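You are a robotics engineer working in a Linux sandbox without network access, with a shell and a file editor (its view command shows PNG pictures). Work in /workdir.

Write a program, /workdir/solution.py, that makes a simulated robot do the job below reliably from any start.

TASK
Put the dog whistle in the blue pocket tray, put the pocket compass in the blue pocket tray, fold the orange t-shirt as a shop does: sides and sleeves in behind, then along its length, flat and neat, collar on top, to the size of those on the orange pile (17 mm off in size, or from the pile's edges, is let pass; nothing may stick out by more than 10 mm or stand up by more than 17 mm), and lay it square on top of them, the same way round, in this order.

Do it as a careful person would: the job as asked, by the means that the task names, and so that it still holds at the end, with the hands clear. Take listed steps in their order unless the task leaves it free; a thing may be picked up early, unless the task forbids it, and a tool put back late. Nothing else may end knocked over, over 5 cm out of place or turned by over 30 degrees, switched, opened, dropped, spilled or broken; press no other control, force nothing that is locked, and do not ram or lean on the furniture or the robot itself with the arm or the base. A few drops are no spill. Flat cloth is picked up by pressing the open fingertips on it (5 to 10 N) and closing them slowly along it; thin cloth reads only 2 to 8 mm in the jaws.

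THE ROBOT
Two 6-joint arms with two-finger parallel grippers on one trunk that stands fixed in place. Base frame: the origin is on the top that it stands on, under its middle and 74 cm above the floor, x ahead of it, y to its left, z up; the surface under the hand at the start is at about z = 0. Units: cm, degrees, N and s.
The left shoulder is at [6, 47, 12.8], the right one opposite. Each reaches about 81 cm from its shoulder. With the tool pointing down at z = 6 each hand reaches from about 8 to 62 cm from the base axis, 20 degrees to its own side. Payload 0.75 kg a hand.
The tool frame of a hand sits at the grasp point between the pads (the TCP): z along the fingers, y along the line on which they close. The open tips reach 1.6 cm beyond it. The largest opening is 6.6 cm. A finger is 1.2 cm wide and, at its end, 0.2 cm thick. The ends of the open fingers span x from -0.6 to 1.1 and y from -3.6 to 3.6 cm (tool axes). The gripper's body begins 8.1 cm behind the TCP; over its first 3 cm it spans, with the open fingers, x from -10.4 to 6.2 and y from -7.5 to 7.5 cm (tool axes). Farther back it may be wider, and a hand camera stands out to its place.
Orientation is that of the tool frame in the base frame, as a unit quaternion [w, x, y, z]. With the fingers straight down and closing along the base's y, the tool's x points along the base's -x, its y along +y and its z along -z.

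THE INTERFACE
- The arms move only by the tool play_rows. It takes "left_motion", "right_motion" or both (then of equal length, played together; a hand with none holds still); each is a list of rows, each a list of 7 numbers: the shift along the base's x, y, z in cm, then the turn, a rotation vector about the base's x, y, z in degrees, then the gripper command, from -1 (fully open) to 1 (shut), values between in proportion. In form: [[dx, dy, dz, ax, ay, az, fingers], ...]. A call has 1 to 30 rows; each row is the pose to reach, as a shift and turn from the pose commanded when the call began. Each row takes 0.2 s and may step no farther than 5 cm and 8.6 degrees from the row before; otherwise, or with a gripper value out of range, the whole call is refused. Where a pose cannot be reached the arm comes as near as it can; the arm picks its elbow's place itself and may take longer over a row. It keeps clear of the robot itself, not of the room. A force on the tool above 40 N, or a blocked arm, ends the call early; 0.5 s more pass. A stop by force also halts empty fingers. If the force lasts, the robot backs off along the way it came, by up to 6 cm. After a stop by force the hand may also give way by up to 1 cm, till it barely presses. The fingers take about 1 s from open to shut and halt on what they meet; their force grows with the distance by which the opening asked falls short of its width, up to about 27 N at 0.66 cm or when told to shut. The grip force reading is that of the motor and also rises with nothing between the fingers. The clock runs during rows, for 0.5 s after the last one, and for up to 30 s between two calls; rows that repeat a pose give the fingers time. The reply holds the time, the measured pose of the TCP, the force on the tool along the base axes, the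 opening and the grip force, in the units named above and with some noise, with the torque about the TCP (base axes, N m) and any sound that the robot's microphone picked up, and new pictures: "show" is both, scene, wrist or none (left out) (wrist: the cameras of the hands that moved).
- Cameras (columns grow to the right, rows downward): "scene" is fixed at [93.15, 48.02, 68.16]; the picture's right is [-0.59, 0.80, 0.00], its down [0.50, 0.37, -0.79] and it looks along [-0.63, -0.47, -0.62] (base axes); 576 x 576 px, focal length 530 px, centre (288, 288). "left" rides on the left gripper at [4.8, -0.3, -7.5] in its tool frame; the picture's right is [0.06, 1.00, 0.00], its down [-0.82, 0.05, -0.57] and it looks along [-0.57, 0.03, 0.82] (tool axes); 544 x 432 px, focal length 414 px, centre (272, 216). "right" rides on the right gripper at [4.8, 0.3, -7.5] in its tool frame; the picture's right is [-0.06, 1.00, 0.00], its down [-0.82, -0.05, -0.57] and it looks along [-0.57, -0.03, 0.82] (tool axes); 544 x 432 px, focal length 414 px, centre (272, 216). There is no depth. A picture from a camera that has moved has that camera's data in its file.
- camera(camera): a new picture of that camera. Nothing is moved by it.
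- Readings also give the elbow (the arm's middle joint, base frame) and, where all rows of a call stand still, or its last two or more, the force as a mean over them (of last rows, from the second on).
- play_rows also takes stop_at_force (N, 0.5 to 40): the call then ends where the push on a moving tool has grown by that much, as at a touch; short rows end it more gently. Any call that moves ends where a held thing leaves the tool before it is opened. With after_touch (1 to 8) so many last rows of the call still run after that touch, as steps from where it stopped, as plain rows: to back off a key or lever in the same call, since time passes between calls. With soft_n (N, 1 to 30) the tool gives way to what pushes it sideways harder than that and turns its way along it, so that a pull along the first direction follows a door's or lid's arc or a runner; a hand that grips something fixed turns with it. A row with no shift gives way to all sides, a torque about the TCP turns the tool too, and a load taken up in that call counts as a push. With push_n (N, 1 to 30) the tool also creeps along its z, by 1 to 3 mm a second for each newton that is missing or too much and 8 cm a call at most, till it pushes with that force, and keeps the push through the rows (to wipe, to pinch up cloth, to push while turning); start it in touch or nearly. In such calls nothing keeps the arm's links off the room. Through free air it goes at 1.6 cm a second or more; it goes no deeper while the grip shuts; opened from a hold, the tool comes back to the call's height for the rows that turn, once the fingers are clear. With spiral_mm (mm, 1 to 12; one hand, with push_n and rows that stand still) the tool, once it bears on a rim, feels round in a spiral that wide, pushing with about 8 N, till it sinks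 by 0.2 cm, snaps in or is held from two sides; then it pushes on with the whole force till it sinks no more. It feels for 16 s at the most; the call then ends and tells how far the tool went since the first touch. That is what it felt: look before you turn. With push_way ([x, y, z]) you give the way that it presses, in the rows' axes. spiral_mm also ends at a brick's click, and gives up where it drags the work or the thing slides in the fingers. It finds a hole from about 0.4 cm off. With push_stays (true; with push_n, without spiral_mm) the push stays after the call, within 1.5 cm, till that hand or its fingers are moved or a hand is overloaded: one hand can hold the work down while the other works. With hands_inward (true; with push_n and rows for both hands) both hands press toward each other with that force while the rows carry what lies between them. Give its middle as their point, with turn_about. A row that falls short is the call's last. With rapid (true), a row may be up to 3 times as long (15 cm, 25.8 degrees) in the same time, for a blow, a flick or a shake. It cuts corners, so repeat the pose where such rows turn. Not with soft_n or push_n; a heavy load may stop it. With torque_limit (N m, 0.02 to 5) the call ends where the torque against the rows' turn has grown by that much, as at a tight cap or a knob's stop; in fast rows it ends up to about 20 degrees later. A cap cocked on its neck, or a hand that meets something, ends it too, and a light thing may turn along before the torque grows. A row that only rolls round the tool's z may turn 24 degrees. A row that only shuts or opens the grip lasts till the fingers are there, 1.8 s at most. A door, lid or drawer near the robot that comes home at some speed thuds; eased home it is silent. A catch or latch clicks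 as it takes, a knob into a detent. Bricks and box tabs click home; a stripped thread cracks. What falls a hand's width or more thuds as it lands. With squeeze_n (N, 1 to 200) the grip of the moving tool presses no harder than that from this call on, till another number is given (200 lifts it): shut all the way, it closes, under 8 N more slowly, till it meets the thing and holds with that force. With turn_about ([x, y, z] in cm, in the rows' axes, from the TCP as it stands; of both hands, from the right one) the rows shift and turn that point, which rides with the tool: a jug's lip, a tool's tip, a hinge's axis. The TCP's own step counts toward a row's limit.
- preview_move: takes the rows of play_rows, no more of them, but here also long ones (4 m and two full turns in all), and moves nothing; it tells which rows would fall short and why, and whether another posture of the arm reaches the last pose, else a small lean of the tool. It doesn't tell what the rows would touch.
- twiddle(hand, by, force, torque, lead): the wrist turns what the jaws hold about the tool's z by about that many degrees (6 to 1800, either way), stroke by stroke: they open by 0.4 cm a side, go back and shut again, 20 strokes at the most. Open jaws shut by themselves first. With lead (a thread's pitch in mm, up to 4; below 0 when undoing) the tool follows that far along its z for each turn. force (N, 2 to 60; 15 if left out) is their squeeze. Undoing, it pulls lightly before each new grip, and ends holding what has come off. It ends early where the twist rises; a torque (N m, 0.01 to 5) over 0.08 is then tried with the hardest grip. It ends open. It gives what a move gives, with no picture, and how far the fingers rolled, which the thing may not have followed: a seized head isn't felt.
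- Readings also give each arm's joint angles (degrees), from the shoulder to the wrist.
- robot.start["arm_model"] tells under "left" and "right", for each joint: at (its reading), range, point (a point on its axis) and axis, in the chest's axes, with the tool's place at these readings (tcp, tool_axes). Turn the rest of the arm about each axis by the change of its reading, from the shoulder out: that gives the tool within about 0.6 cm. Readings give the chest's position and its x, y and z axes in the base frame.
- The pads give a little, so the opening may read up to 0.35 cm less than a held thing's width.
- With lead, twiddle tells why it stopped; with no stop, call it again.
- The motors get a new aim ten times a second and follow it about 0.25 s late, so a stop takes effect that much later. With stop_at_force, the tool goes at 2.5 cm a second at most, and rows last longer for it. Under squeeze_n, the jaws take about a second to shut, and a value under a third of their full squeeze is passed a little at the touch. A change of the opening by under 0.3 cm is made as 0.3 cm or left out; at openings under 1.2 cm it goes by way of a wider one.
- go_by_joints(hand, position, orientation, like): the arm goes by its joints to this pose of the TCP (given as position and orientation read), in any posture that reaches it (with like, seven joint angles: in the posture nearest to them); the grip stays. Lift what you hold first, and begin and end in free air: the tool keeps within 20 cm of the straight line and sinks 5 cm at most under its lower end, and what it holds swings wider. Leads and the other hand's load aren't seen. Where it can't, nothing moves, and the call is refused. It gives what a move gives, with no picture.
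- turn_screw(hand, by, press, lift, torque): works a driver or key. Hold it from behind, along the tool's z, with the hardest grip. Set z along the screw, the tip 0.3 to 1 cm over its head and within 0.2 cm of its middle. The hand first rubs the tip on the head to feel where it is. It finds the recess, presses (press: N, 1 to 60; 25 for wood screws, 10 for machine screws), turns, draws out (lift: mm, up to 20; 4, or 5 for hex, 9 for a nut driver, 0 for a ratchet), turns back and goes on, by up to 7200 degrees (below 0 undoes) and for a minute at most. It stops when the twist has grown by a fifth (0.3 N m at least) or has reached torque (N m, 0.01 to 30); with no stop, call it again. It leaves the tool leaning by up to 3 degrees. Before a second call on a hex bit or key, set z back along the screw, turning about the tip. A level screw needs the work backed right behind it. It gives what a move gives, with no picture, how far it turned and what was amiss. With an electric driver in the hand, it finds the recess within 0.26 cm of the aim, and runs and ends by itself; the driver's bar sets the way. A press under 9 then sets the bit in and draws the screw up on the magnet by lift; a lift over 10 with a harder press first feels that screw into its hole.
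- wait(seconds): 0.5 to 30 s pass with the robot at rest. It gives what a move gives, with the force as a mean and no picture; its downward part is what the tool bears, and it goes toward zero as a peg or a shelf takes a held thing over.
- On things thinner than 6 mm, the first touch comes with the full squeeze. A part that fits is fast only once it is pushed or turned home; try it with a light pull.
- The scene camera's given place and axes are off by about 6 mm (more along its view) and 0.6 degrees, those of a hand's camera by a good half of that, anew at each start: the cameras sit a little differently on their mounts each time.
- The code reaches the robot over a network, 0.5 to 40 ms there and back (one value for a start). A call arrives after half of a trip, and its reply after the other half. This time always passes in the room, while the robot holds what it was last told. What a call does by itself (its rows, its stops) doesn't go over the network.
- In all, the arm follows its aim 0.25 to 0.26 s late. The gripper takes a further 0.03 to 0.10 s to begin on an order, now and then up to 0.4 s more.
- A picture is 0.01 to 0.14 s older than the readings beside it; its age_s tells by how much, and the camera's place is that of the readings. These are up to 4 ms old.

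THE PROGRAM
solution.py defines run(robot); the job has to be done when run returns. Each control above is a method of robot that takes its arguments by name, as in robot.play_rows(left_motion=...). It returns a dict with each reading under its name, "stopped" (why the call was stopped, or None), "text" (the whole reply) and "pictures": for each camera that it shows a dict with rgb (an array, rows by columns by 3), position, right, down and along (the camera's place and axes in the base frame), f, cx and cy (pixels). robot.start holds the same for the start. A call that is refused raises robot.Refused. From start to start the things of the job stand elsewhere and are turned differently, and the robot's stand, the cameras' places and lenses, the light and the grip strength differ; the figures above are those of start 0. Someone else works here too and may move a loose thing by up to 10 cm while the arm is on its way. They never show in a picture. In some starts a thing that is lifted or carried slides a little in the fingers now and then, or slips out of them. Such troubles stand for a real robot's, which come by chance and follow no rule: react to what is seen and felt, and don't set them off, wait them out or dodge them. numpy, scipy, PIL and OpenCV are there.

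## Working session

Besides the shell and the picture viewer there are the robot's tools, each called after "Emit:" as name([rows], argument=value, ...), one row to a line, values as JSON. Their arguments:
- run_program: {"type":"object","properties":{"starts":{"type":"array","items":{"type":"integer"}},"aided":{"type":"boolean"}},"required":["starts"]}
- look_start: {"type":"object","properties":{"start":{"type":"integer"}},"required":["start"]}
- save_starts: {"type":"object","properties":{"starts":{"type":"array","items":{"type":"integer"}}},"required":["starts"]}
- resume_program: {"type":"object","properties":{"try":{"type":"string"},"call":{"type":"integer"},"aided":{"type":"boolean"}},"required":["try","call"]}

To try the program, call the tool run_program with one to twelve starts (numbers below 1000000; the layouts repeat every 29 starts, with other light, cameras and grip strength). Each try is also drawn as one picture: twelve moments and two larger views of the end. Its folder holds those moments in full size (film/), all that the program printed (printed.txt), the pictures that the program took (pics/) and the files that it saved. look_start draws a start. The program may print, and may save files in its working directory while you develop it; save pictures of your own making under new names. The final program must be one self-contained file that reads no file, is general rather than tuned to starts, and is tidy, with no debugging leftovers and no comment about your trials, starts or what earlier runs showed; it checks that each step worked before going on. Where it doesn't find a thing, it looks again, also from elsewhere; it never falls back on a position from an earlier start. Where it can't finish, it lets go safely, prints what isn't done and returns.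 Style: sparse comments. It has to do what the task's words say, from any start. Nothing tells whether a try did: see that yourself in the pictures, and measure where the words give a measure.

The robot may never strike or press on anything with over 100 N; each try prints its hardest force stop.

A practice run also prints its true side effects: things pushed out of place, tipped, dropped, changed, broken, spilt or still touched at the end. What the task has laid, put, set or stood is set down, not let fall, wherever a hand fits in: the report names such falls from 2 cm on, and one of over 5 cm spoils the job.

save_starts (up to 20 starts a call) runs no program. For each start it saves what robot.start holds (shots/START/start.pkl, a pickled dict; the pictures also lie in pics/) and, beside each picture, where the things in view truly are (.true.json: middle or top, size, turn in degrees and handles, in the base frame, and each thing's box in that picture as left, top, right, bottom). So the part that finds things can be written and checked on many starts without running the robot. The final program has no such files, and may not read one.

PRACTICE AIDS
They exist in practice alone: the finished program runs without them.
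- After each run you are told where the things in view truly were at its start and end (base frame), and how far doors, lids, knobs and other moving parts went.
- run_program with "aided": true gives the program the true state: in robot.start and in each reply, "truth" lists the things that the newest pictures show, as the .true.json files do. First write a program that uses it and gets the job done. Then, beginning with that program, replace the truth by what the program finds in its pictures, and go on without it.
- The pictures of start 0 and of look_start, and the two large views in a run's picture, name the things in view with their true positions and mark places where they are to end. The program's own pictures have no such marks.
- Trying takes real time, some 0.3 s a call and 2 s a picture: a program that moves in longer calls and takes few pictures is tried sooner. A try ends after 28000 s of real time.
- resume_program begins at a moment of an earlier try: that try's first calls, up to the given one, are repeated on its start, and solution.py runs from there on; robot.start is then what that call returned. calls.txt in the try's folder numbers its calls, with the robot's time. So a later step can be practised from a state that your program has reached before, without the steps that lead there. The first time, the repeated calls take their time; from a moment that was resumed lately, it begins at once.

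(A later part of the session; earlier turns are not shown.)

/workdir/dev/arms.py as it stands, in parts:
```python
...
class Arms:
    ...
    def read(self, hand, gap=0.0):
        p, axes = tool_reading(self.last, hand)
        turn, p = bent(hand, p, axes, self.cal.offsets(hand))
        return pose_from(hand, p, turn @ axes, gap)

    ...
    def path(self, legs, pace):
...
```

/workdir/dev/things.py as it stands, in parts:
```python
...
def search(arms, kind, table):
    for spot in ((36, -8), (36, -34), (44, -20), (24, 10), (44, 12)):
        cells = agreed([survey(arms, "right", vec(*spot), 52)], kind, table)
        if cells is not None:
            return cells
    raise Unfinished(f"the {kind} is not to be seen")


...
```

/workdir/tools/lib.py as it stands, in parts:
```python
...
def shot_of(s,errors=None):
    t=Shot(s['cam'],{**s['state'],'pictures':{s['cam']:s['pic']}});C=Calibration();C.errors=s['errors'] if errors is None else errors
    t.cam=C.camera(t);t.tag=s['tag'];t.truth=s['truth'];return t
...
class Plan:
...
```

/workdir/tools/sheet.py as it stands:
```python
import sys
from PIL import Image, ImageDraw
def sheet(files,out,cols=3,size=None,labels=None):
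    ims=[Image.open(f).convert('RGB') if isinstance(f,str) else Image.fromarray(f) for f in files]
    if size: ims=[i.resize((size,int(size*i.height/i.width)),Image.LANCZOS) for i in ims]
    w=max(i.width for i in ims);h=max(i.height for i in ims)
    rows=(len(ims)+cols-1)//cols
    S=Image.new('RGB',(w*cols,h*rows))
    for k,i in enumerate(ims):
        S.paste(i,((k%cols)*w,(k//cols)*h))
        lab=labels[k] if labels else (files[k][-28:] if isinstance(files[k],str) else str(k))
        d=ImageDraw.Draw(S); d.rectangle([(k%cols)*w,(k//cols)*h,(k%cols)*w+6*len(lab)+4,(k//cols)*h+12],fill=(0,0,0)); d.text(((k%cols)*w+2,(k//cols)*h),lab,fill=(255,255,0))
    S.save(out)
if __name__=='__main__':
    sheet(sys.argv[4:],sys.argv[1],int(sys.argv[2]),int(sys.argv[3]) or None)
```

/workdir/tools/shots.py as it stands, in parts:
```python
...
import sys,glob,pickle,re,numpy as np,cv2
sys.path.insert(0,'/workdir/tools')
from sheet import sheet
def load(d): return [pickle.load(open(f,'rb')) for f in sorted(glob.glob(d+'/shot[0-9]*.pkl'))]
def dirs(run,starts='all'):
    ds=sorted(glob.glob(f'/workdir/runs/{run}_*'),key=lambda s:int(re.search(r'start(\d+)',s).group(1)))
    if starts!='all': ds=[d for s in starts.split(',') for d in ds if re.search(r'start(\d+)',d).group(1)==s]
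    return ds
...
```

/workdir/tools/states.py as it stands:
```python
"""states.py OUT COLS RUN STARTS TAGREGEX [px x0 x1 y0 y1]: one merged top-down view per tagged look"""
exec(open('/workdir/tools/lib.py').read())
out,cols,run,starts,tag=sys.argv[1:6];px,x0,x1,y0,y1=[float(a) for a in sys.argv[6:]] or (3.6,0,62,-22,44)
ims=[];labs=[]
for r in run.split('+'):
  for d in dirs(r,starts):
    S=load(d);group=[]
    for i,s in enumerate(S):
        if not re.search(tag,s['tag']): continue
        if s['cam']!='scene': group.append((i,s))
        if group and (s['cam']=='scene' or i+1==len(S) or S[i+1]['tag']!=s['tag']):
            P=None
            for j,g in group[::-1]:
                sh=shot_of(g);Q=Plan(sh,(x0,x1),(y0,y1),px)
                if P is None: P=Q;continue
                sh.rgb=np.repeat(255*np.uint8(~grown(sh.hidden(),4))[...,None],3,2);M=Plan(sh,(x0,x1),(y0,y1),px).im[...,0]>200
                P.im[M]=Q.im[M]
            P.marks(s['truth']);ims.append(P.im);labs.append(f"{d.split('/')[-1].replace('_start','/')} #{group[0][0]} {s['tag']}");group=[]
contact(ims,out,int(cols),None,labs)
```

Emit:
run_program(starts=[0,5,6,9,10,11,16,21,22,25,26,2], aided=true)

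```text
start 0: the program ran to its end; ended at 358 s after 244 calls; force stops 0; side effects: none; picture: runs/019_start0/film.png
truly, at the start (base frame, cm): dog whistle middle [50.6, -10.0, 0.9], turned -24.0 degrees; blue pocket tray top [51.2, -25.1, 0.4], turned 71.0 degrees; pocket compass middle [43.4, 0.5, 0.9], turned -152.0 degrees; orange t-shirt middle [43.9, 33.8, 2.2], its own corners (two of the hem, then the upper outer ends) [[48.2, 31.9, 0.1], [44.6, 35.2, 2.2], [52.4, 27.4, 0.3], [46.9, 41.3, 0.1]], the middle of its top edge [34.1, 25.8, 0.4], 24% lying open; folded orange t-shirt middle [24.2, -27.4, 3.1], turned 77.0 degrees; folded orange t-shirt middle [23.3, -27.3, 1.0], turned 75.0 degrees; pocket tray middle [51.2, -25.1, 1.4], turned 71.0 degrees
truly, at the end (base frame, cm): dog whistle middle [51.5, -24.0, 1.3], turned -7.0 degrees; blue pocket tray top [51.8, -21.1, 0.4], turned 72.0 degrees; pocket compass middle [53.1, -17.5, 1.3], turned -172.0 degrees; orange t-shirt middle [31.0, -24.4, 5.0], its own corners (two of the hem, then the upper outer ends) [[20.6, -30.3, 5.5], [18.3, -20.4, 5.4], [30.1, -27.2, 5.3], [43.8, -24.6, 1.2]], the middle of its top edge [26.2, -21.9, 6.3], 36% lying open; folded orange t-shirt middle [25.5, -26.3, 3.1], turned 80.0 degrees; folded orange t-shirt middle [24.4, -26.0, 1.0], turned 77.0 degrees

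start 5: the program ran to its end; ended at 250 s after 142 calls; force stops 0; side effects: youth tee is still touched; picture: runs/019_start5/film.png
truly, at the start (base frame, cm): dog whistle middle [41.4, -6.8, 0.9], turned 159.0 degrees; blue pocket tray top [51.0, -23.0, 0.4], turned 57.0 degrees; pocket compass middle [47.0, 5.7, 0.9], turned 15.0 degrees; orange t-shirt middle [43.4, 36.5, 2.2], its own corners (two of the hem, then the upper outer ends) [[46.8, 33.4, 0.1], [44.5, 37.7, 2.2], [49.3, 27.6, 0.3], [48.7, 42.6, 0.1]], the middle of its top edge [31.5, 32.3, 0.4], 24% lying open; folded orange t-shirt middle [24.8, -27.7, 3.1], turned 75.0 degrees; pocket tray middle [51.0, -23.0, 1.4], turned 57.0 degrees; folded orange t-shirt middle [23.9, -27.7, 1.0], turned 72.0 degrees
truly, at the end (base frame, cm): dog whistle middle [48.6, -25.5, 1.3], turned -180.0 degrees; blue pocket tray top [51.0, -23.0, 0.4], turned 57.0 degrees; pocket compass middle [52.8, -20.2, 1.3], turned 0.0 degrees; orange t-shirt middle [34.8, 11.7, 0.7], its own corners (two of the hem, then the upper outer ends) [[13.9, 6.2, 1.8], [12.5, 15.2, 1.6], [44.5, 26.6, 4.0], [48.6, 10.6, 1.2]], the middle of its top edge [54.8, 12.6, 0.5], 68% lying open; folded orange t-shirt middle [24.8, -27.7, 3.1], turned 75.0 degrees; folded orange t-shirt middle [23.9, -27.7, 1.0], turned 72.0 degrees
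EXC <run_path>.Mishap: a hand has no cloth in it

start 6: the program ran to its end; ended at 293 s after 184 calls; force stops 0; side effects: none; picture: runs/019_start6/film.png
truly, at the start (base frame, cm): dog whistle middle [43.5, 3.5, 0.9], turned 128.0 degrees; blue pocket tray top [46.1, -23.2, 0.4], turned 100.0 degrees; pocket compass middle [51.3, 3.5, 0.9], turned 173.0 degrees; orange t-shirt middle [44.0, 38.2, 2.2], its own corners (two of the hem, then the upper outer ends) [[47.1, 34.8, 0.1], [45.2, 39.2, 2.2], [49.2, 28.8, 0.3], [49.8, 43.8, 0.1]], the middle of its top edge [31.8, 34.8, 0.4], 24% lying open; pocket tray middle [46.1, -23.2, 1.4], turned 100.0 degrees; folded orange t-shirt middle [23.9, -28.1, 3.1], turned 70.0 degrees; folded orange t-shirt middle [23.0, -28.4, 1.0], turned 68.0 degrees
truly, at the end (base frame, cm): dog whistle middle [46.2, -26.9, 1.3], turned -40.0 degrees; blue pocket tray top [45.7, -23.1, 0.4], turned 100.0 degrees; pocket compass middle [45.6, -19.8, 1.3], turned 175.0 degrees; orange t-shirt middle [45.7, 9.4, 1.3], its own corners (two of the hem, then the upper outer ends) [[57.3, 4.1, 1.1], [57.2, 15.3, 0.7], [45.6, 8.5, 0.5], [50.2, 6.1, 1.0]], the middle of its top edge [55.7, 10.5, 0.2], 30% lying open; pocket tray middle [45.7, -23.1, 1.4], turned 100.0 degrees
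EXC IndexError: list index out of range

start 9: the program ran to its end; ended at 247 s after 158 calls; force stops 0; side effects: none; picture: runs/019_start9/film.png
truly, at the start (base frame, cm): dog whistle middle [44.2, -8.6, 0.9], turned 98.0 degrees; blue pocket tray top [49.6, -25.1, 0.4], turned 113.0 degrees; pocket compass middle [24.8, 3.0, 0.9], turned 167.0 degrees; orange t-shirt middle [33.4, 36.7, 2.2], its own corners (two of the hem, then the upper outer ends) [[36.5, 33.2, 0.1], [34.6, 37.7, 2.2], [38.5, 27.3, 0.3], [39.2, 42.3, 0.1]], the middle of its top edge [21.2, 33.4, 0.4], 24% lying open; folded orange t-shirt middle [23.0, -27.2, 3.1], turned 72.0 degrees; folded orange t-shirt middle [22.1, -27.4, 1.0], turned 70.0 degrees; pocket tray middle [49.6, -25.1, 1.4], turned 113.0 degrees
truly, at the end (base frame, cm): dog whistle middle [51.1, -27.8, 1.3], turned 41.0 degrees; blue pocket tray top [49.6, -25.1, 0.4], turned 113.0 degrees; pocket compass middle [48.5, -22.3, 1.3], turned 157.0 degrees; orange t-shirt middle [34.5, 9.2, 0.6], its own corners (two of the hem, then the upper outer ends) [[14.9, 4.0, 2.9], [12.6, 13.3, 1.8], [41.8, 30.0, 1.5], [46.4, 1.7, 0.5]], the middle of its top edge [54.7, 8.2, 0.2], 71% lying open; folded orange t-shirt middle [23.1, -27.4, 3.1], turned 73.0 degrees; folded orange t-shirt middle [22.1, -27.4, 1.0], turned 70.0 degrees; pocket tray middle [49.6, -25.1, 1.4], turned 113.0 degrees
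EXC <run_path>.Mishap: a hand has no cloth in it

start 10: the program ran to its end; ended at 314 s after 198 calls; force stops 0; side effects: none; picture: runs/019_start10/film.png
truly, at the start (base frame, cm): dog whistle middle [48.5, -10.3, 0.9], turned 80.0 degrees; blue pocket tray top [49.0, -30.8, 0.4], turned 106.0 degrees; pocket compass middle [25.9, -6.6, 0.9], turned 35.0 degrees; orange t-shirt middle [33.2, 35.2, 2.2], its own corners (two of the hem, then the upper outer ends) [[37.1, 32.7, 0.1], [34.0, 36.6, 2.2], [40.6, 27.5, 0.3], [37.3, 42.2, 0.1]], the middle of its top edge [22.3, 28.8, 0.4], 23% lying open; folded orange t-shirt middle [24.0, -28.4, 3.1], turned 79.0 degrees; folded orange t-shirt middle [23.0, -28.2, 1.0], turned 76.0 degrees; pocket tray middle [49.0, -30.8, 1.4], turned 106.0 degrees
truly, at the end (base frame, cm): dog whistle middle [50.0, -34.7, 1.3], turned -19.0 degrees; blue pocket tray top [49.0, -30.8, 0.4], turned 106.0 degrees; pocket compass middle [47.9, -27.5, 1.3], turned -96.0 degrees; orange t-shirt middle [44.1, 7.7, 1.2], its own corners (two of the hem, then the upper outer ends) [[56.2, 5.2, 0.5], [55.0, 14.6, 0.2], [41.8, 2.4, 1.6], [48.3, 7.2, 1.6]], the middle of its top edge [54.3, 10.1, 0.2], 29% lying open
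EXC IndexError: list index out of range

start 11: the program ran to its end; ended at 292 s after 161 calls; force stops 0; side effects: none; picture: runs/019_start11/film.png
truly, at the start (base frame, cm): dog whistle middle [46.1, -6.5, 0.9], turned 118.0 degrees; blue pocket tray top [49.3, -26.6, 0.4], turned 106.0 degrees; pocket compass middle [35.6, 3.6, 0.9], turned -170.0 degrees; orange t-shirt middle [36.6, 30.8, 2.2], its own corners (two of the hem, then the upper outer ends) [[40.8, 29.0, 0.1], [37.1, 32.3, 2.2], [45.2, 24.6, 0.3], [39.4, 38.4, 0.1]], the middle of its top edge [26.9, 22.6, 0.4], 24% lying open; folded orange t-shirt middle [27.7, -24.9, 3.1], turned 102.0 degrees; folded orange t-shirt middle [26.7, -26.1, 1.0], turned 100.0 degrees; pocket tray middle [49.3, -26.6, 1.4], turned 106.0 degrees
truly, at the end (base frame, cm): dog whistle middle [49.9, -29.8, 1.3], turned -151.0 degrees; blue pocket tray top [49.3, -26.6, 0.4], turned 106.0 degrees; pocket compass middle [48.5, -23.0, 1.3], turned 169.0 degrees; orange t-shirt middle [33.6, 12.0, 0.7], its own corners (two of the hem, then the upper outer ends) [[13.0, 11.6, 1.7], [12.2, 5.7, 1.8], [42.5, 15.1, 2.2], [40.8, 30.9, 1.7]], the middle of its top edge [53.6, 10.5, 0.2], 62% lying open; folded orange t-shirt middle [27.7, -24.9, 3.1], turned 102.0 degrees; folded orange t-shirt middle [26.7, -26.1, 1.0], turned 100.0 degrees; pocket tray middle [49.3, -26.6, 1.4], turned 106.0 degrees
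EXC <run_path>.Mishap: a hand has no cloth in it

start 16: the program ran to its end; ended at 266 s after 123 calls; force stops 0; side effects: none; picture: runs/019_start16/film.png
truly, at the start (base frame, cm): dog whistle middle [40.7, -12.6, 0.9], turned -43.0 degrees; blue pocket tray top [49.5, -31.9, 0.4], turned 78.0 degrees; pocket compass middle [26.5, 2.8, 0.9], turned -57.0 degrees; orange t-shirt middle [44.4, 37.9, 2.2], its own corners (two of the hem, then the upper outer ends) [[48.6, 35.9, 0.1], [45.1, 39.4, 2.2], [52.7, 31.2, 0.3], [47.7, 45.3, 0.1]], the middle of its top edge [34.3, 30.3, 0.4], 24% lying open; folded orange t-shirt middle [22.0, -25.6, 3.1], turned 86.0 degrees; folded orange t-shirt middle [21.0, -25.5, 1.0], turned 83.0 degrees; pocket tray middle [49.5, -31.9, 1.4], turned 78.0 degrees
truly, at the end (base frame, cm): dog whistle middle [49.0, -35.2, 1.3], turned -4.0 degrees; blue pocket tray top [49.5, -31.9, 0.4], turned 78.0 degrees; pocket compass middle [50.4, -28.5, 1.3], turned -57.0 degrees; orange t-shirt middle [28.3, 10.3, 0.6], its own corners (two of the hem, then the upper outer ends) [[20.1, 35.3, 2.5], [31.8, 6.8, 0.6], [18.5, -14.3, 0.3], [47.9, 22.9, 1.1]], the middle of its top edge [40.3, -1.5, 0.2], 70% lying open; folded orange t-shirt middle [22.1, -26.0, 3.1], turned 87.0 degrees; folded orange t-shirt middle [21.0, -25.6, 1.0], turned 83.0 degrees; pocket tray middle [49.5, -31.9, 1.4], turned 78.0 degrees
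EXC <run_path>.Unfinished: not flat

start 21: the program ran to its end; ended at 352 s after 230 calls; force stops 0; side effects: none; picture: runs/019_start21/film.png
truly, at the start (base frame, cm): dog whistle middle [31.5, -5.3, 0.9], turned -116.0 degrees; blue pocket tray top [51.6, -28.5, 0.4], turned 73.0 degrees; pocket compass middle [48.3, 11.0, 0.9], turned 47.0 degrees; orange t-shirt middle [38.0, 36.8, 2.2], its own corners (two of the hem, then the upper outer ends) [[42.1, 34.7, 0.1], [38.7, 38.3, 2.2], [46.1, 29.9, 0.3], [41.4, 44.2, 0.1]], the middle of its top edge [27.7, 29.4, 0.4], 24% lying open; folded orange t-shirt middle [31.1, -27.0, 3.1], turned 93.0 degrees; folded orange t-shirt middle [30.0, -27.6, 1.0], turned 91.0 degrees; pocket tray middle [51.6, -28.5, 1.4], turned 73.0 degrees
truly, at the end (base frame, cm): dog whistle middle [49.6, -31.1, 1.3], turned -178.0 degrees; blue pocket tray top [51.0, -28.0, 0.4], turned 73.0 degrees; pocket compass middle [51.9, -24.9, 1.3], turned 33.0 degrees; orange t-shirt middle [30.8, -23.4, 5.4], its own corners (two of the hem, then the upper outer ends) [[18.9, -24.8, 5.5], [22.4, -18.9, 5.1], [30.1, -22.2, 5.5], [33.8, -22.9, 4.7]], the middle of its top edge [22.3, -23.8, 6.2], 27% lying open; folded orange t-shirt middle [31.3, -25.4, 3.1], turned 92.0 degrees; folded orange t-shirt middle [30.3, -26.4, 1.0], turned 89.0 degrees; pocket tray middle [51.0, -28.0, 1.4], turned 73.0 degrees

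start 22: the program ran to its end; ended at 200 s after 119 calls; force stops 0; side effects: none; picture: runs/019_start22/film.png
truly, at the start (base frame, cm): dog whistle middle [50.6, 2.1, 0.9], turned 96.0 degrees; blue pocket tray top [51.2, -29.9, 0.4], turned 88.0 degrees; pocket compass middle [43.5, -2.5, 0.9], turned 146.0 degrees; orange t-shirt middle [39.4, 28.1, 2.2], its own corners (two of the hem, then the upper outer ends) [[43.1, 25.4, 0.1], [40.3, 29.4, 2.2], [46.5, 20.1, 0.3], [43.8, 34.9, 0.1]], the middle of its top edge [28.2, 22.1, 0.4], 24% lying open; folded orange t-shirt middle [30.1, -26.9, 3.1], turned 103.0 degrees; folded orange t-shirt middle [29.0, -28.1, 1.0], turned 100.0 degrees; pocket tray middle [51.2, -29.9, 1.4], turned 88.0 degrees
truly, at the end (base frame, cm): dog whistle middle [51.7, -33.6, 1.3], turned 13.0 degrees; blue pocket tray top [51.1, -30.5, 0.4], turned 88.0 degrees; pocket compass middle [51.4, -27.1, 1.3], turned 147.0 degrees; orange t-shirt middle [34.9, 8.0, 0.4], its own corners (two of the hem, then the upper outer ends) [[14.2, -7.2, 1.4], [13.7, 21.1, 1.2], [44.5, 30.9, 0.1], [46.2, -15.3, 0.8]], the middle of its top edge [54.4, 8.0, 0.2], 95% lying open; folded orange t-shirt middle [30.1, -26.9, 3.1], turned 103.0 degrees; folded orange t-shirt middle [29.0, -28.1, 1.0], turned 100.0 degrees; pocket tray middle [51.1, -30.5, 1.4], turned 88.0 degrees
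EXC <run_path>.Mishap: the side does not lie flat

start 25: the program ran to its end; ended at 263 s after 156 calls; force stops 0; side effects: youth tee is still touched; picture: runs/019_start25/film.png
truly, at the start (base frame, cm): dog whistle middle [46.9, -4.9, 0.9], turned 84.0 degrees; blue pocket tray top [52.1, -32.1, 0.4], turned 89.0 degrees; pocket compass middle [34.8, 9.4, 0.9], turned 146.0 degrees; orange t-shirt middle [34.7, 35.2, 2.2], its own corners (two of the hem, then the upper outer ends) [[38.3, 32.3, 0.1], [35.7, 36.4, 2.2], [41.1, 26.7, 0.3], [39.6, 41.6, 0.1]], the middle of its top edge [23.1, 30.1, 0.4], 24% lying open; folded orange t-shirt middle [29.8, -26.2, 3.1], turned 103.0 degrees; folded orange t-shirt middle [28.8, -27.4, 1.0], turned 100.0 degrees; pocket tray middle [52.1, -32.1, 1.4], turned 89.0 degrees
truly, at the end (base frame, cm): dog whistle middle [51.9, -35.2, 1.3], turned 14.0 degrees; blue pocket tray top [51.7, -31.8, 0.4], turned 90.0 degrees; pocket compass middle [51.9, -28.2, 1.3], turned 117.0 degrees; orange t-shirt middle [35.6, 10.1, 0.5], its own corners (two of the hem, then the upper outer ends) [[14.8, 4.4, 1.5], [14.1, 22.2, 1.3], [45.5, 33.5, 0.4], [46.2, -12.8, 0.1]], the middle of its top edge [55.1, 10.9, 0.6], 88% lying open; pocket tray middle [51.7, -31.8, 1.4], turned 90.0 degrees; folded orange t-shirt middle [29.8, -26.2, 3.1], turned 103.0 degrees; folded orange t-shirt middle [28.8, -27.4, 1.0], turned 100.0 degrees
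EXC <run_path>.Mishap: a hand has no cloth in it

start 26: the program ran to its end; ended at 334 s after 222 calls; force stops 0; side effects: none; picture: runs/019_start26/film.png
truly, at the start (base frame, cm): dog whistle middle [54.9, -11.5, 0.9], turned 106.0 degrees; blue pocket tray top [51.5, -28.7, 0.4], turned 99.0 degrees; pocket compass middle [41.0, 1.8, 0.9], turned 126.0 degrees; orange t-shirt middle [38.0, 42.4, 2.2], its own corners (two of the hem, then the upper outer ends) [[42.2, 40.6, 0.1], [38.5, 43.9, 2.2], [46.6, 36.1, 0.3], [40.8, 50.0, 0.1]], the middle of its top edge [28.3, 34.2, 0.4], 24% lying open; folded orange t-shirt middle [28.7, -23.6, 3.1], turned 87.0 degrees; folded orange t-shirt middle [27.7, -23.7, 1.0], turned 85.0 degrees; pocket tray middle [51.5, -28.7, 1.4], turned 99.0 degrees
truly, at the end (base frame, cm): dog whistle middle [52.0, -32.6, 1.3], turned -37.0 degrees; blue pocket tray top [51.5, -28.7, 0.4], turned 99.0 degrees; pocket compass middle [51.4, -25.1, 1.3], turned 147.0 degrees; orange t-shirt middle [34.2, -24.6, 3.3], its own corners (two of the hem, then the upper outer ends) [[18.0, -26.3, 5.9], [19.1, -14.3, 5.9], [39.9, -28.8, 5.2], [45.1, -29.0, 2.2]], the middle of its top edge [40.3, -27.1, 0.2], 38% lying open; folded orange t-shirt middle [28.3, -18.1, 3.1], turned 93.0 degrees; folded orange t-shirt middle [27.4, -19.3, 1.0], turned 90.0 degrees; pocket tray middle [51.5, -28.7, 1.4], turned 99.0 degrees

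start 2: the program ran to its end; ended at 307 s after 199 calls; force stops 0; side effects: none; picture: runs/019_start2/film.png
truly, at the start (base frame, cm): dog whistle middle [39.6, -8.1, 0.9], turned 152.0 degrees; blue pocket tray top [52.4, -31.8, 0.4], turned 72.0 degrees; pocket compass middle [44.7, 7.1, 0.9], turned -60.0 degrees; orange t-shirt middle [38.9, 38.3, 2.2], its own corners (two of the hem, then the upper outer ends) [[43.1, 36.5, 0.1], [39.5, 39.8, 2.2], [47.4, 32.0, 0.3], [41.8, 45.9, 0.1]], the middle of its top edge [29.1, 30.2, 0.4], 24% lying open; folded orange t-shirt middle [29.3, -32.2, 3.1], turned 74.0 degrees; folded orange t-shirt middle [28.3, -32.3, 1.0], turned 72.0 degrees; pocket tray middle [52.4, -31.8, 1.4], turned 72.0 degrees
truly, at the end (base frame, cm): dog whistle middle [51.3, -34.9, 1.3], turned 171.0 degrees; blue pocket tray top [52.4, -31.8, 0.4], turned 72.0 degrees; pocket compass middle [53.6, -28.7, 1.3], turned -66.0 degrees; orange t-shirt middle [44.0, 8.0, 1.3], its own corners (two of the hem, then the upper outer ends) [[54.5, 2.1, 1.4], [56.1, 19.0, 1.1], [43.2, 4.7, 1.5], [49.1, 7.2, 1.2]], the middle of its top edge [55.2, 8.5, 0.2], 32% lying open
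EXC IndexError: list index out of range
```

```bash
cd /workdir
for k in 0 5 6 9 10 11 16 21 22 25 26 2; do echo "--- $k: $(grep '^\* [hcsM][euhI]' runs/019_start$k/log.txt | cut -c3-7 | tr '\n' ' ') $(grep '^\* strip\|^\* packet' runs/019_start$k/log.txt | sed 's/.*size=array//' | tr '\n' ' ')"; done; OMP_NUM_THREADS=1 python tools/states.py view/a.png 6 019 0,5,6,9,10,11,21,22,25,26,2 'spread' 3.6 4 62 -20 38; OMP_NUM_THREADS=1 python tools/states.py view/b.png 6 019 0,6,10,21,26,2 'side|packet' 5 8 62 -12 30
```

```text
--- 0: shake hem l  ([45.3, 21.8])) 867.375 ([23.4, 24.5])) 460.125 
--- 5: shake cuffs hem l  
--- 6: shake cuffs hem l  ([45. , 20.9])) 885.75 ([22.5, 22.5])) 452.0 
--- 9: shake hem l  
--- 10: shake cuffs hem l  ([44.4, 20.7])) 841.0625 ([22.5, 21.8])) 436.3125 
--- 11: shake shake cuffs hem l  
--- 16: shake shake shake shake  
--- 21: shake cuffs hem l  ([45.2, 20.3])) 821.75 ([23.1, 21.3])) 433.6875 
--- 22: shake hem l  
--- 25: shake cuffs hem l  
--- 26: shake hem l  ([44.7, 20.1])) 841.3125 ([21.7, 21.5])) 437.5625 
--- 2: shake cuffs hem l  ([44.5, 21.8])) 839.0 ([21.9, 23.5])) 468.625 
```

View /workdir/view/a.png

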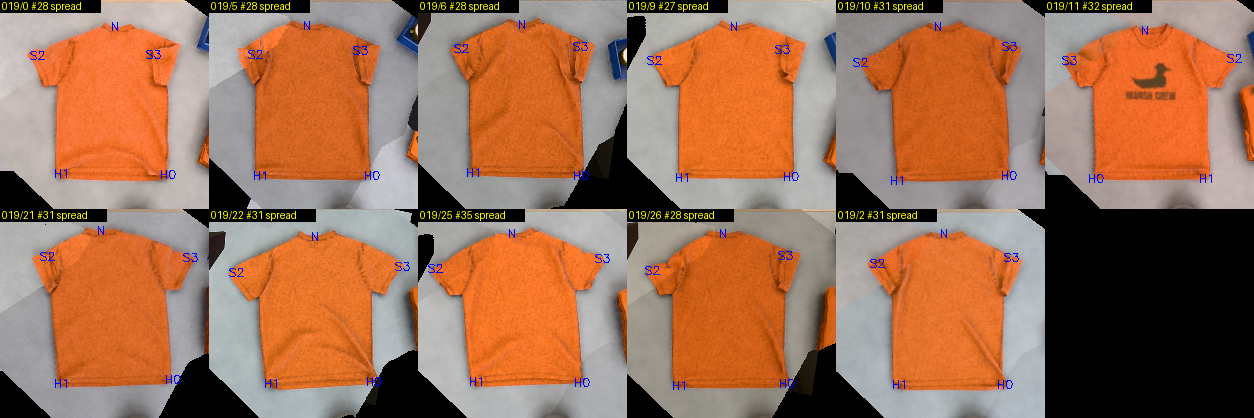

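View /workdir/view/b.png

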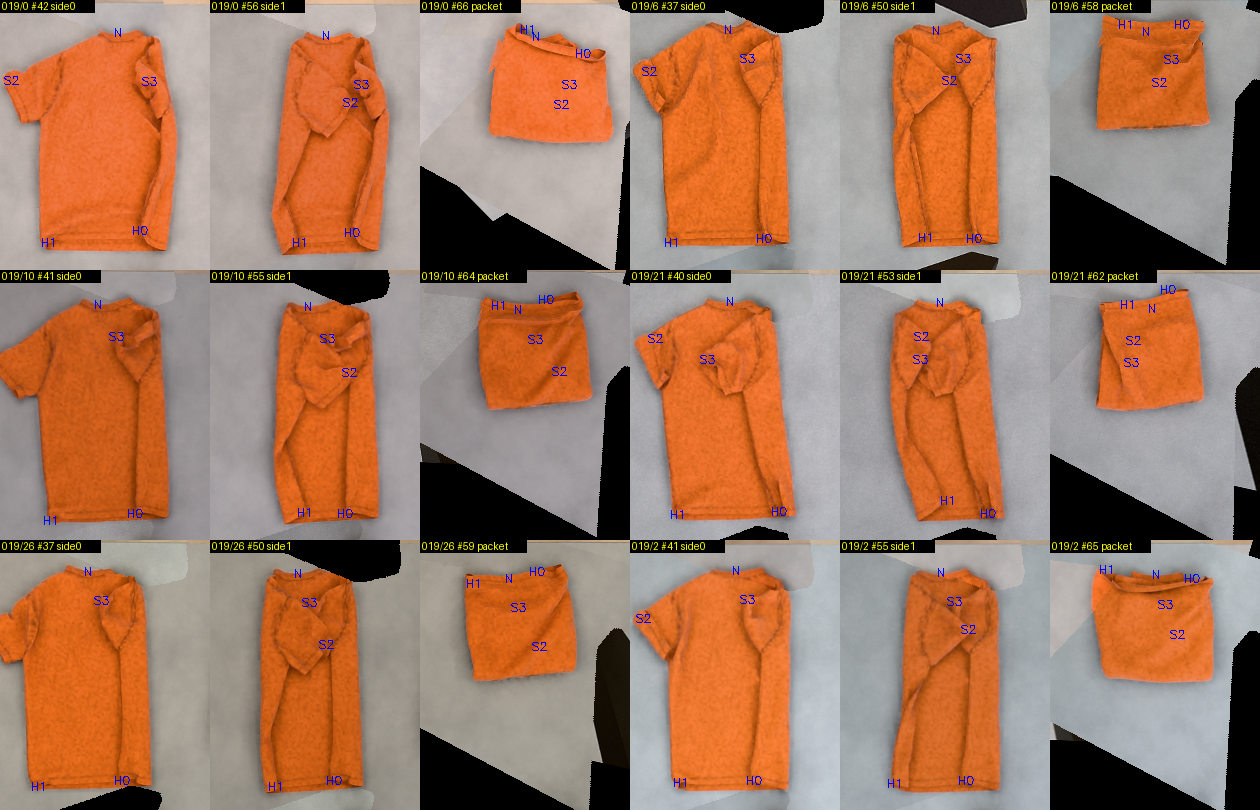

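```bash
cd /workdir; for k in 0 21 26; do echo "--- $k"; sed -n '/^\* pile/,$p' runs/019_start$k/log.txt | grep -v 'shot\|settle\|^==' | sed 's/tr=\[[^]]*\]//g; s/e=\[[^]]*\]//g; s/r=[0-9]* //' | cut -c1-150 | head -11; done; cat > tools/tail.py <<'E'
"""tail.py OUT COLS SIZE RUN STARTS CAMS AFTERTAG [idx..]: shots after the last one tagged AFTERTAG"""
import sys,re,numpy as np
sys.path.insert(0,'/workdir/tools')
from shots import load,dirs
from sheet import sheet
out,cols,size,run,starts,cams,tag=sys.argv[1:8];idx=[int(a) for a in sys.argv[8:]]
ims=[];labs=[]
for r in run.split('+'):
  for d in dirs(r,starts):
    S=list(enumerate(load(d)));k=max([i for i,s in S if re.search(tag,s['tag'])],default=-1)
    S=[(i,s) for i,s in S[k+1:] if s['cam'] in cams.split(',')]
    for i,s in ([S[j] for j in idx if -len(S)<=j<len(S)] if idx else S):
        ims.append(np.ascontiguousarray(s['pic']['rgb']));labs.append(f"{d.split('/')[-1].replace('_start','/')} #{i} {s['cam']} {s['tag']}")
sheet(ims,out,int(cols),int(size) or None,labs)
E
OMP_NUM_THREADS=1 python tools/tail.py view/a.png 6 270 019 0,21,26 right packet;  OMP_NUM_THREADS=1 python tools/tail.py view/b.png 4 400 019 0,21,26 scene packet 1 2 3 4
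```

```text
--- 0
* pile Box(centre=array([ 27.7, -19.8]), axis=array([1., 0.]), size=array([22.9, 18.9]))
* scoop strain [-6, -6, -6, -6]
 t=319.1 move l p=[52.  16.4  5.1]   F=[ 4. -1.  4.] w=3.17 | r p=[51.2 -8.1  5.1]   F=[4. 3. 5.] w=3.2
 t=321.9 push l p=[52.4 13.   2. ]   F=[-12.   9.   6.] w=3.15 | r p=[51.6 -4.   2.8]   F=[-17. -12.   6.] w=3.2
 t=324.1 move l p=[52.  12.6  1.7]   F=[-1. -0.  1.] w=0.5 | r p=[51.5 -4.1  2.6]   F=[9. 6. 3.] w=0.25
* span 16.73025984553591 14.73025984553591
 t=329.2 move l p=[39.1 14.  25. ]   F=[ 0. -1. -7.] w=0.45 | r p=[38.9 -4.6 25.2]   F=[-1.  1. -7.] w=0.25
 t=331.9 move l p=[41.  -9.7 24.5]   F=[-13.  14.  -6.] w=0.45 | r p=[ 41.8 -29.   25.5]   F=[13.  4.  3.] w=0.25
 t=337.7 move l p=[ 21.4 -10.9   7.7]   F=[-2.  7.  1.] w=0.45 | r p=[ 21.8 -29.2   7.7]   F=[1. 2. 6.] w=0.25
 t=341.0 move l p=[21.4 -6.3 15.6]   F=[ 0. -1. -6.] w=2.65 | r p=[ 21.7 -33.7  16. ]   F=[ 2.  2. -8.] w=2.65
 t=343.6 move l p=[23.3 41.9 32.5]   F=[ 2. -2. -6.] w=6.58 | r p=[ 23.8 -40.1  31.9]   F=[ -5.  -3. -10.] w=6.58
--- 21
* pile Box(centre=array([ 28.2, -13.3]), axis=array([1. , 0.1]), size=array([22.9, 18.9]))
* scoop strain [-15, -11, -15, -3]
 t=311.9 move l p=[51.  20.1  5.6]   F=[2. 0. 4.] w=4.62 | r p=[52.2  0.6  5.1]   F=[3. 3. 5.] w=4.65
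 t=315.2 push l p=[51.7 16.7  2.6]   F=[-12.   7.   5.] w=4.62 | r p=[52.   4.7  2.8]   F=[12. 10.  9.] w=4.51
 t=317.7 move l p=[51.6 16.5  2.5]   F=[ 3. -4.  2.] w=0.63 | r p=[51.6  4.5  2.1]   F=[6. 6. 2.] w=0.8
* span 12.182668677694595 10.182668677694595
 t=322.9 move l p=[38.3 15.6 25.1]   F=[  4. -16.  -6.] w=0.59 | r p=[38.9  3.4 24.7]   F=[13. 29.  5.] w=0.77
 t=324.7 move l p=[40.1 -4.9 25.3]   F=[-10.  -0.  -6.] w=0.59 | r p=[ 42.2 -17.3  25.4]   F=[10. 23.  3.] w=0.77
 t=330.3 move l p=[21.6 -7.3  8.4]   F=[  4. -22.   5.] w=0.7 | r p=[ 23.3 -21.1   8.5]   F=[ 1. 21.  6.] w=0.84
 t=333.5 move l p=[21.4 -1.9 15.3]   F=[-0. -2. -7.] w=2.59 | r p=[ 24.1 -26.7  16. ]   F=[ 0.  2. -7.] w=2.66
 t=336.3 move l p=[24.  42.3 32.2]   F=[ 1. -0. -5.] w=6.61 | r p=[ 23.8 -40.9  32. ]   F=[-6. -1. -8.] w=6.61
--- 26
* pile Box(centre=array([ 28. , -14.3]), axis=array([1. , 0.1]), size=array([22.9, 18.9]))
* pinch strain [-26, -13]
 t=294.5 move l p=[49.9 20.1  5.2]   F=[ 4. -0.  5.] w=4.57 | r p=[50.8  0.6  4.8]   F=[2. 3. 4.] w=4.61
 t=296.8 push l p=[49.6 20.2  2.1]   F=[ 1.  1. 15.] w=4.57 | r p=[51.1  1.3  2.4]   F=[ 2.  4. 14.] w=4.64
 t=299.6 push l p=[50.2 19.4  1.8]   F=[-12.   6.  11.] w=0.42 | r p=[50.8  2.1  2.4]   F=[-10. -14.   8.] w=0.48
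* span 16.716923058795565 16.374182188274844
 t=304.5 move l p=[38.2 18.9 23.4]   F=[ 11. -12.   3.] w=0.42 | r p=[39.4  0.9 22.4]   F=[-1.  6. -7.] w=0.44
 t=307.1 move l p=[40.  -4.  23.5]   F=[-14.  11.  -9.] w=0.42 | r p=[ 41.4 -22.4  23.3]   F=[12. 13.  0.] w=0.44
 t=312.6 move l p=[22.3 -5.4  7.3]   F=[ 2. -7.  4.] w=0.42 | r p=[ 23.1 -24.1   7.4]   F=[0. 4. 7.] w=0.41
 t=316.6 move l p=[21.6 -0.9 15.5]   F=[-0.  0. -6.] w=2.62 | r p=[ 23.7 -28.4  15.8]   F=[ 2. -0. -7.] w=2.6
 t=319.3 move l p=[23.6 42.  32.1]   F=[ 2. -1. -7.] w=6.56 | r p=[ 23.9 -40.   31.7]   F=[-6. -1. -9.] w=6.6
```

View /workdir/view/a.png

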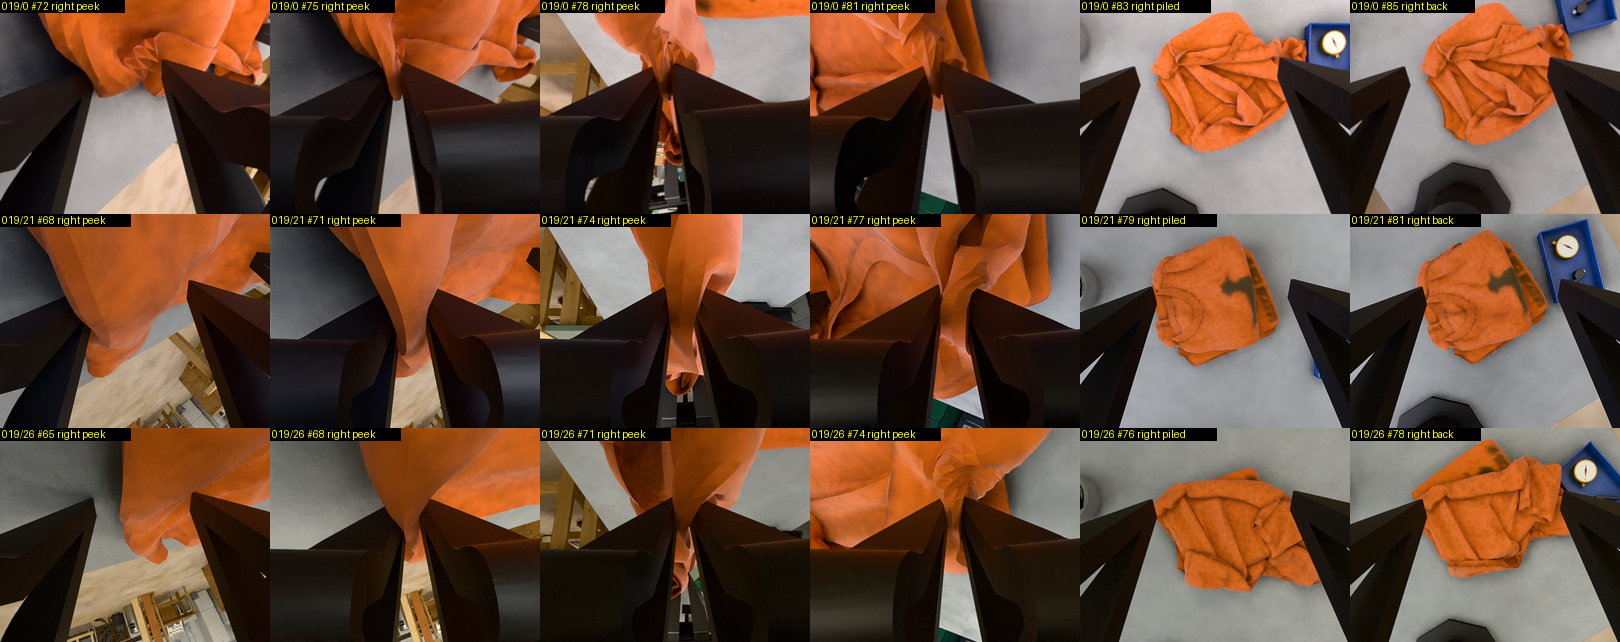

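View /workdir/view/b.png

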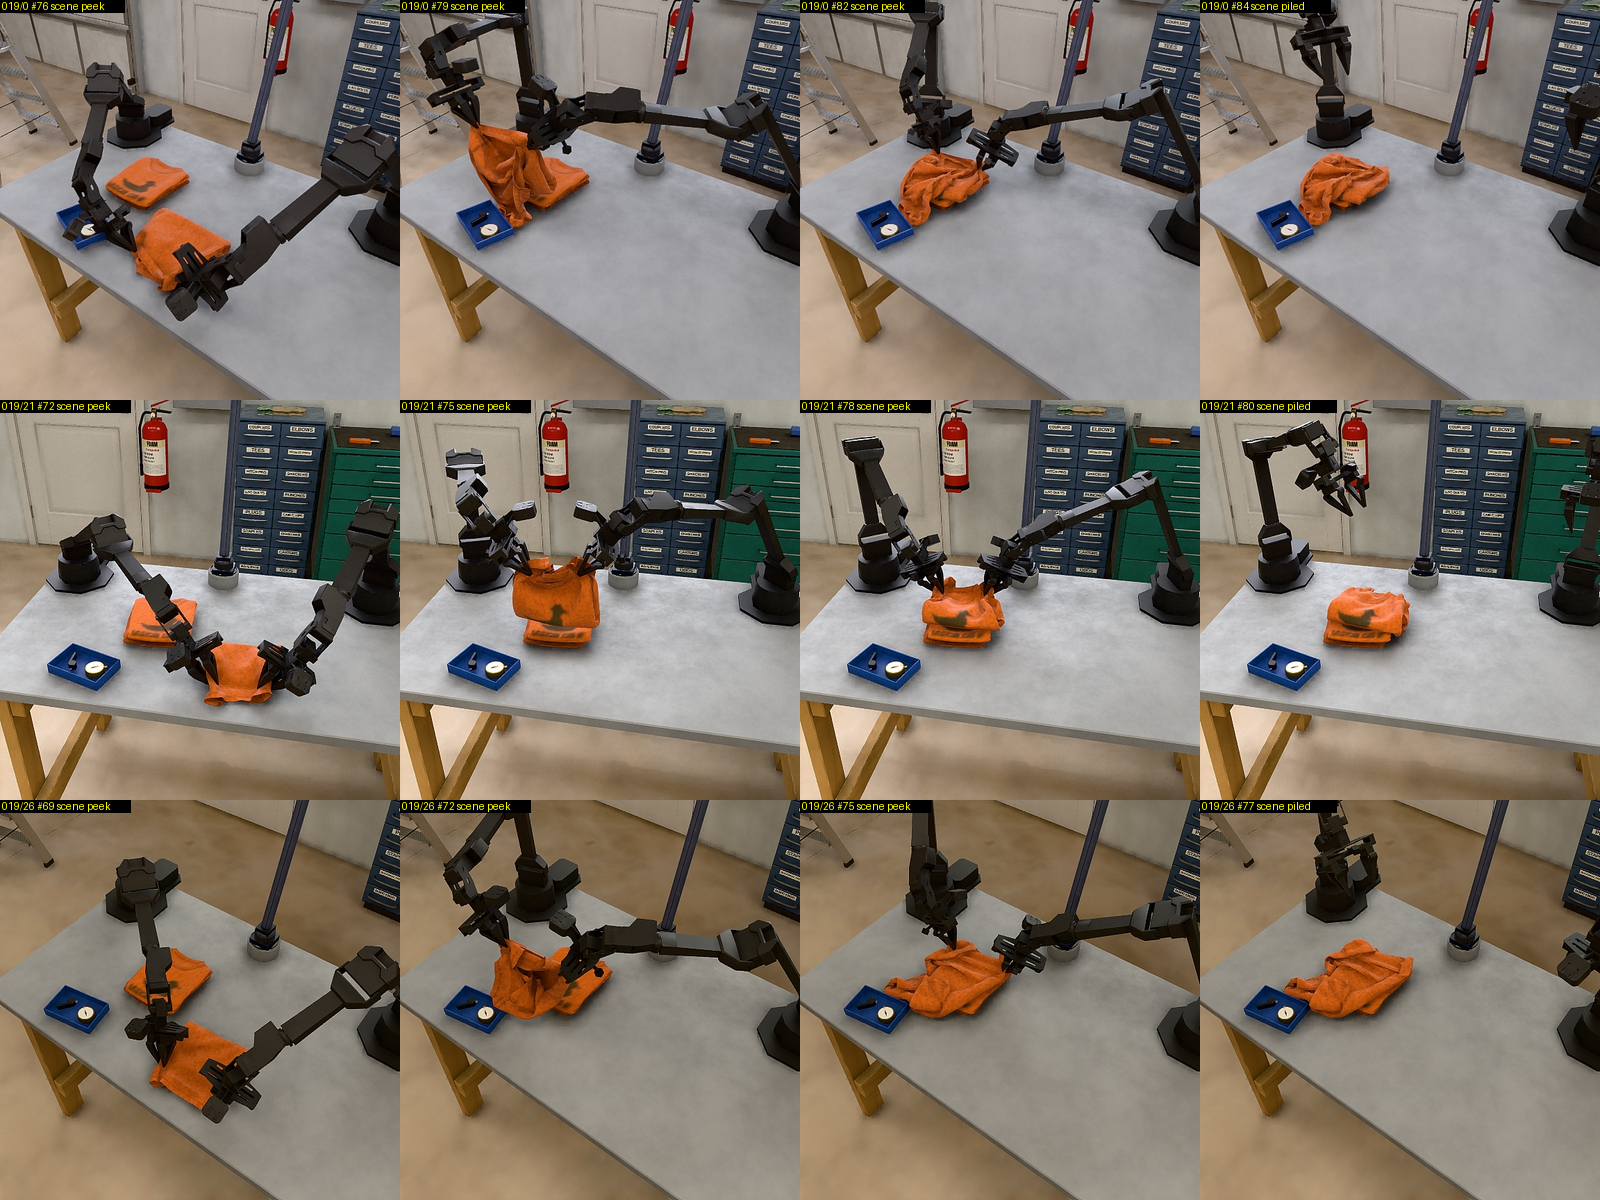

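```bash
cd /workdir
cat > /tmp/t3.py <<'E'
exec(open('/workdir/tools/lib.py').read())
S=load('/workdir/runs/019_start21')
ims=[]
for i,z,x,y in((62,1.5,(28,62),(-8,28)),(79,6,(11,45),(-31,5)),(81,6,(14,48),(-43,-7))):
    P=Plan(shot_of(S[i]),x,y,13,z);ims.append(P.im)
    print([ (t['name'][:6],t['centre'],t.get('top_z'),t.get('corners')) for t in S[i]['truth'] if 'shirt' in t['name']])
for i in (72,75,78,80):
    ims.append(cv2.resize(S[i]['pic']['rgb'][180:430,60:400],None,fx=1.4,fy=1.4,interpolation=cv2.INTER_CUBIC))
contact(ims[:3]+ims[4:],'/workdir/view/a.png',3,None,['']*6)
E
OMP_NUM_THREADS=1 python /tmp/t3.py
```

```text
[('orange', [44.5, 10.7, 1.3], 4.4, [[58.1, 2.8, 1.4], [55.0, 20.6, 2.6], [35.5, 20.7, 2.5], [36.6, 0.3, 1.9]]), ('folded', [31.1, -27.0, 3.1], None, None), ('folded', [30.0, -27.6, 1.0], None, None)]
[('orange', [27.6, -11.0, 5.6], 9.0, [[36.0, -2.0, 4.4], [17.8, -2.2, 1.6], [16.4, -18.5, 3.7], [33.8, -22.0, 5.1]]), ('folded', [28.2, -13.3, 3.1], None, None), ('folded', [27.2, -14.7, 1.0], None, None)]
[('orange', [30.8, -23.4, 5.4], 8.8, [[39.4, -14.1, 4.6], [21.7, -13.5, 1.7], [19.1, -29.6, 3.4], [36.0, -34.8, 4.9]]), ('folded', [31.3, -25.4, 3.1], None, None), ('folded', [30.3, -26.4, 1.0], None, None)]
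```

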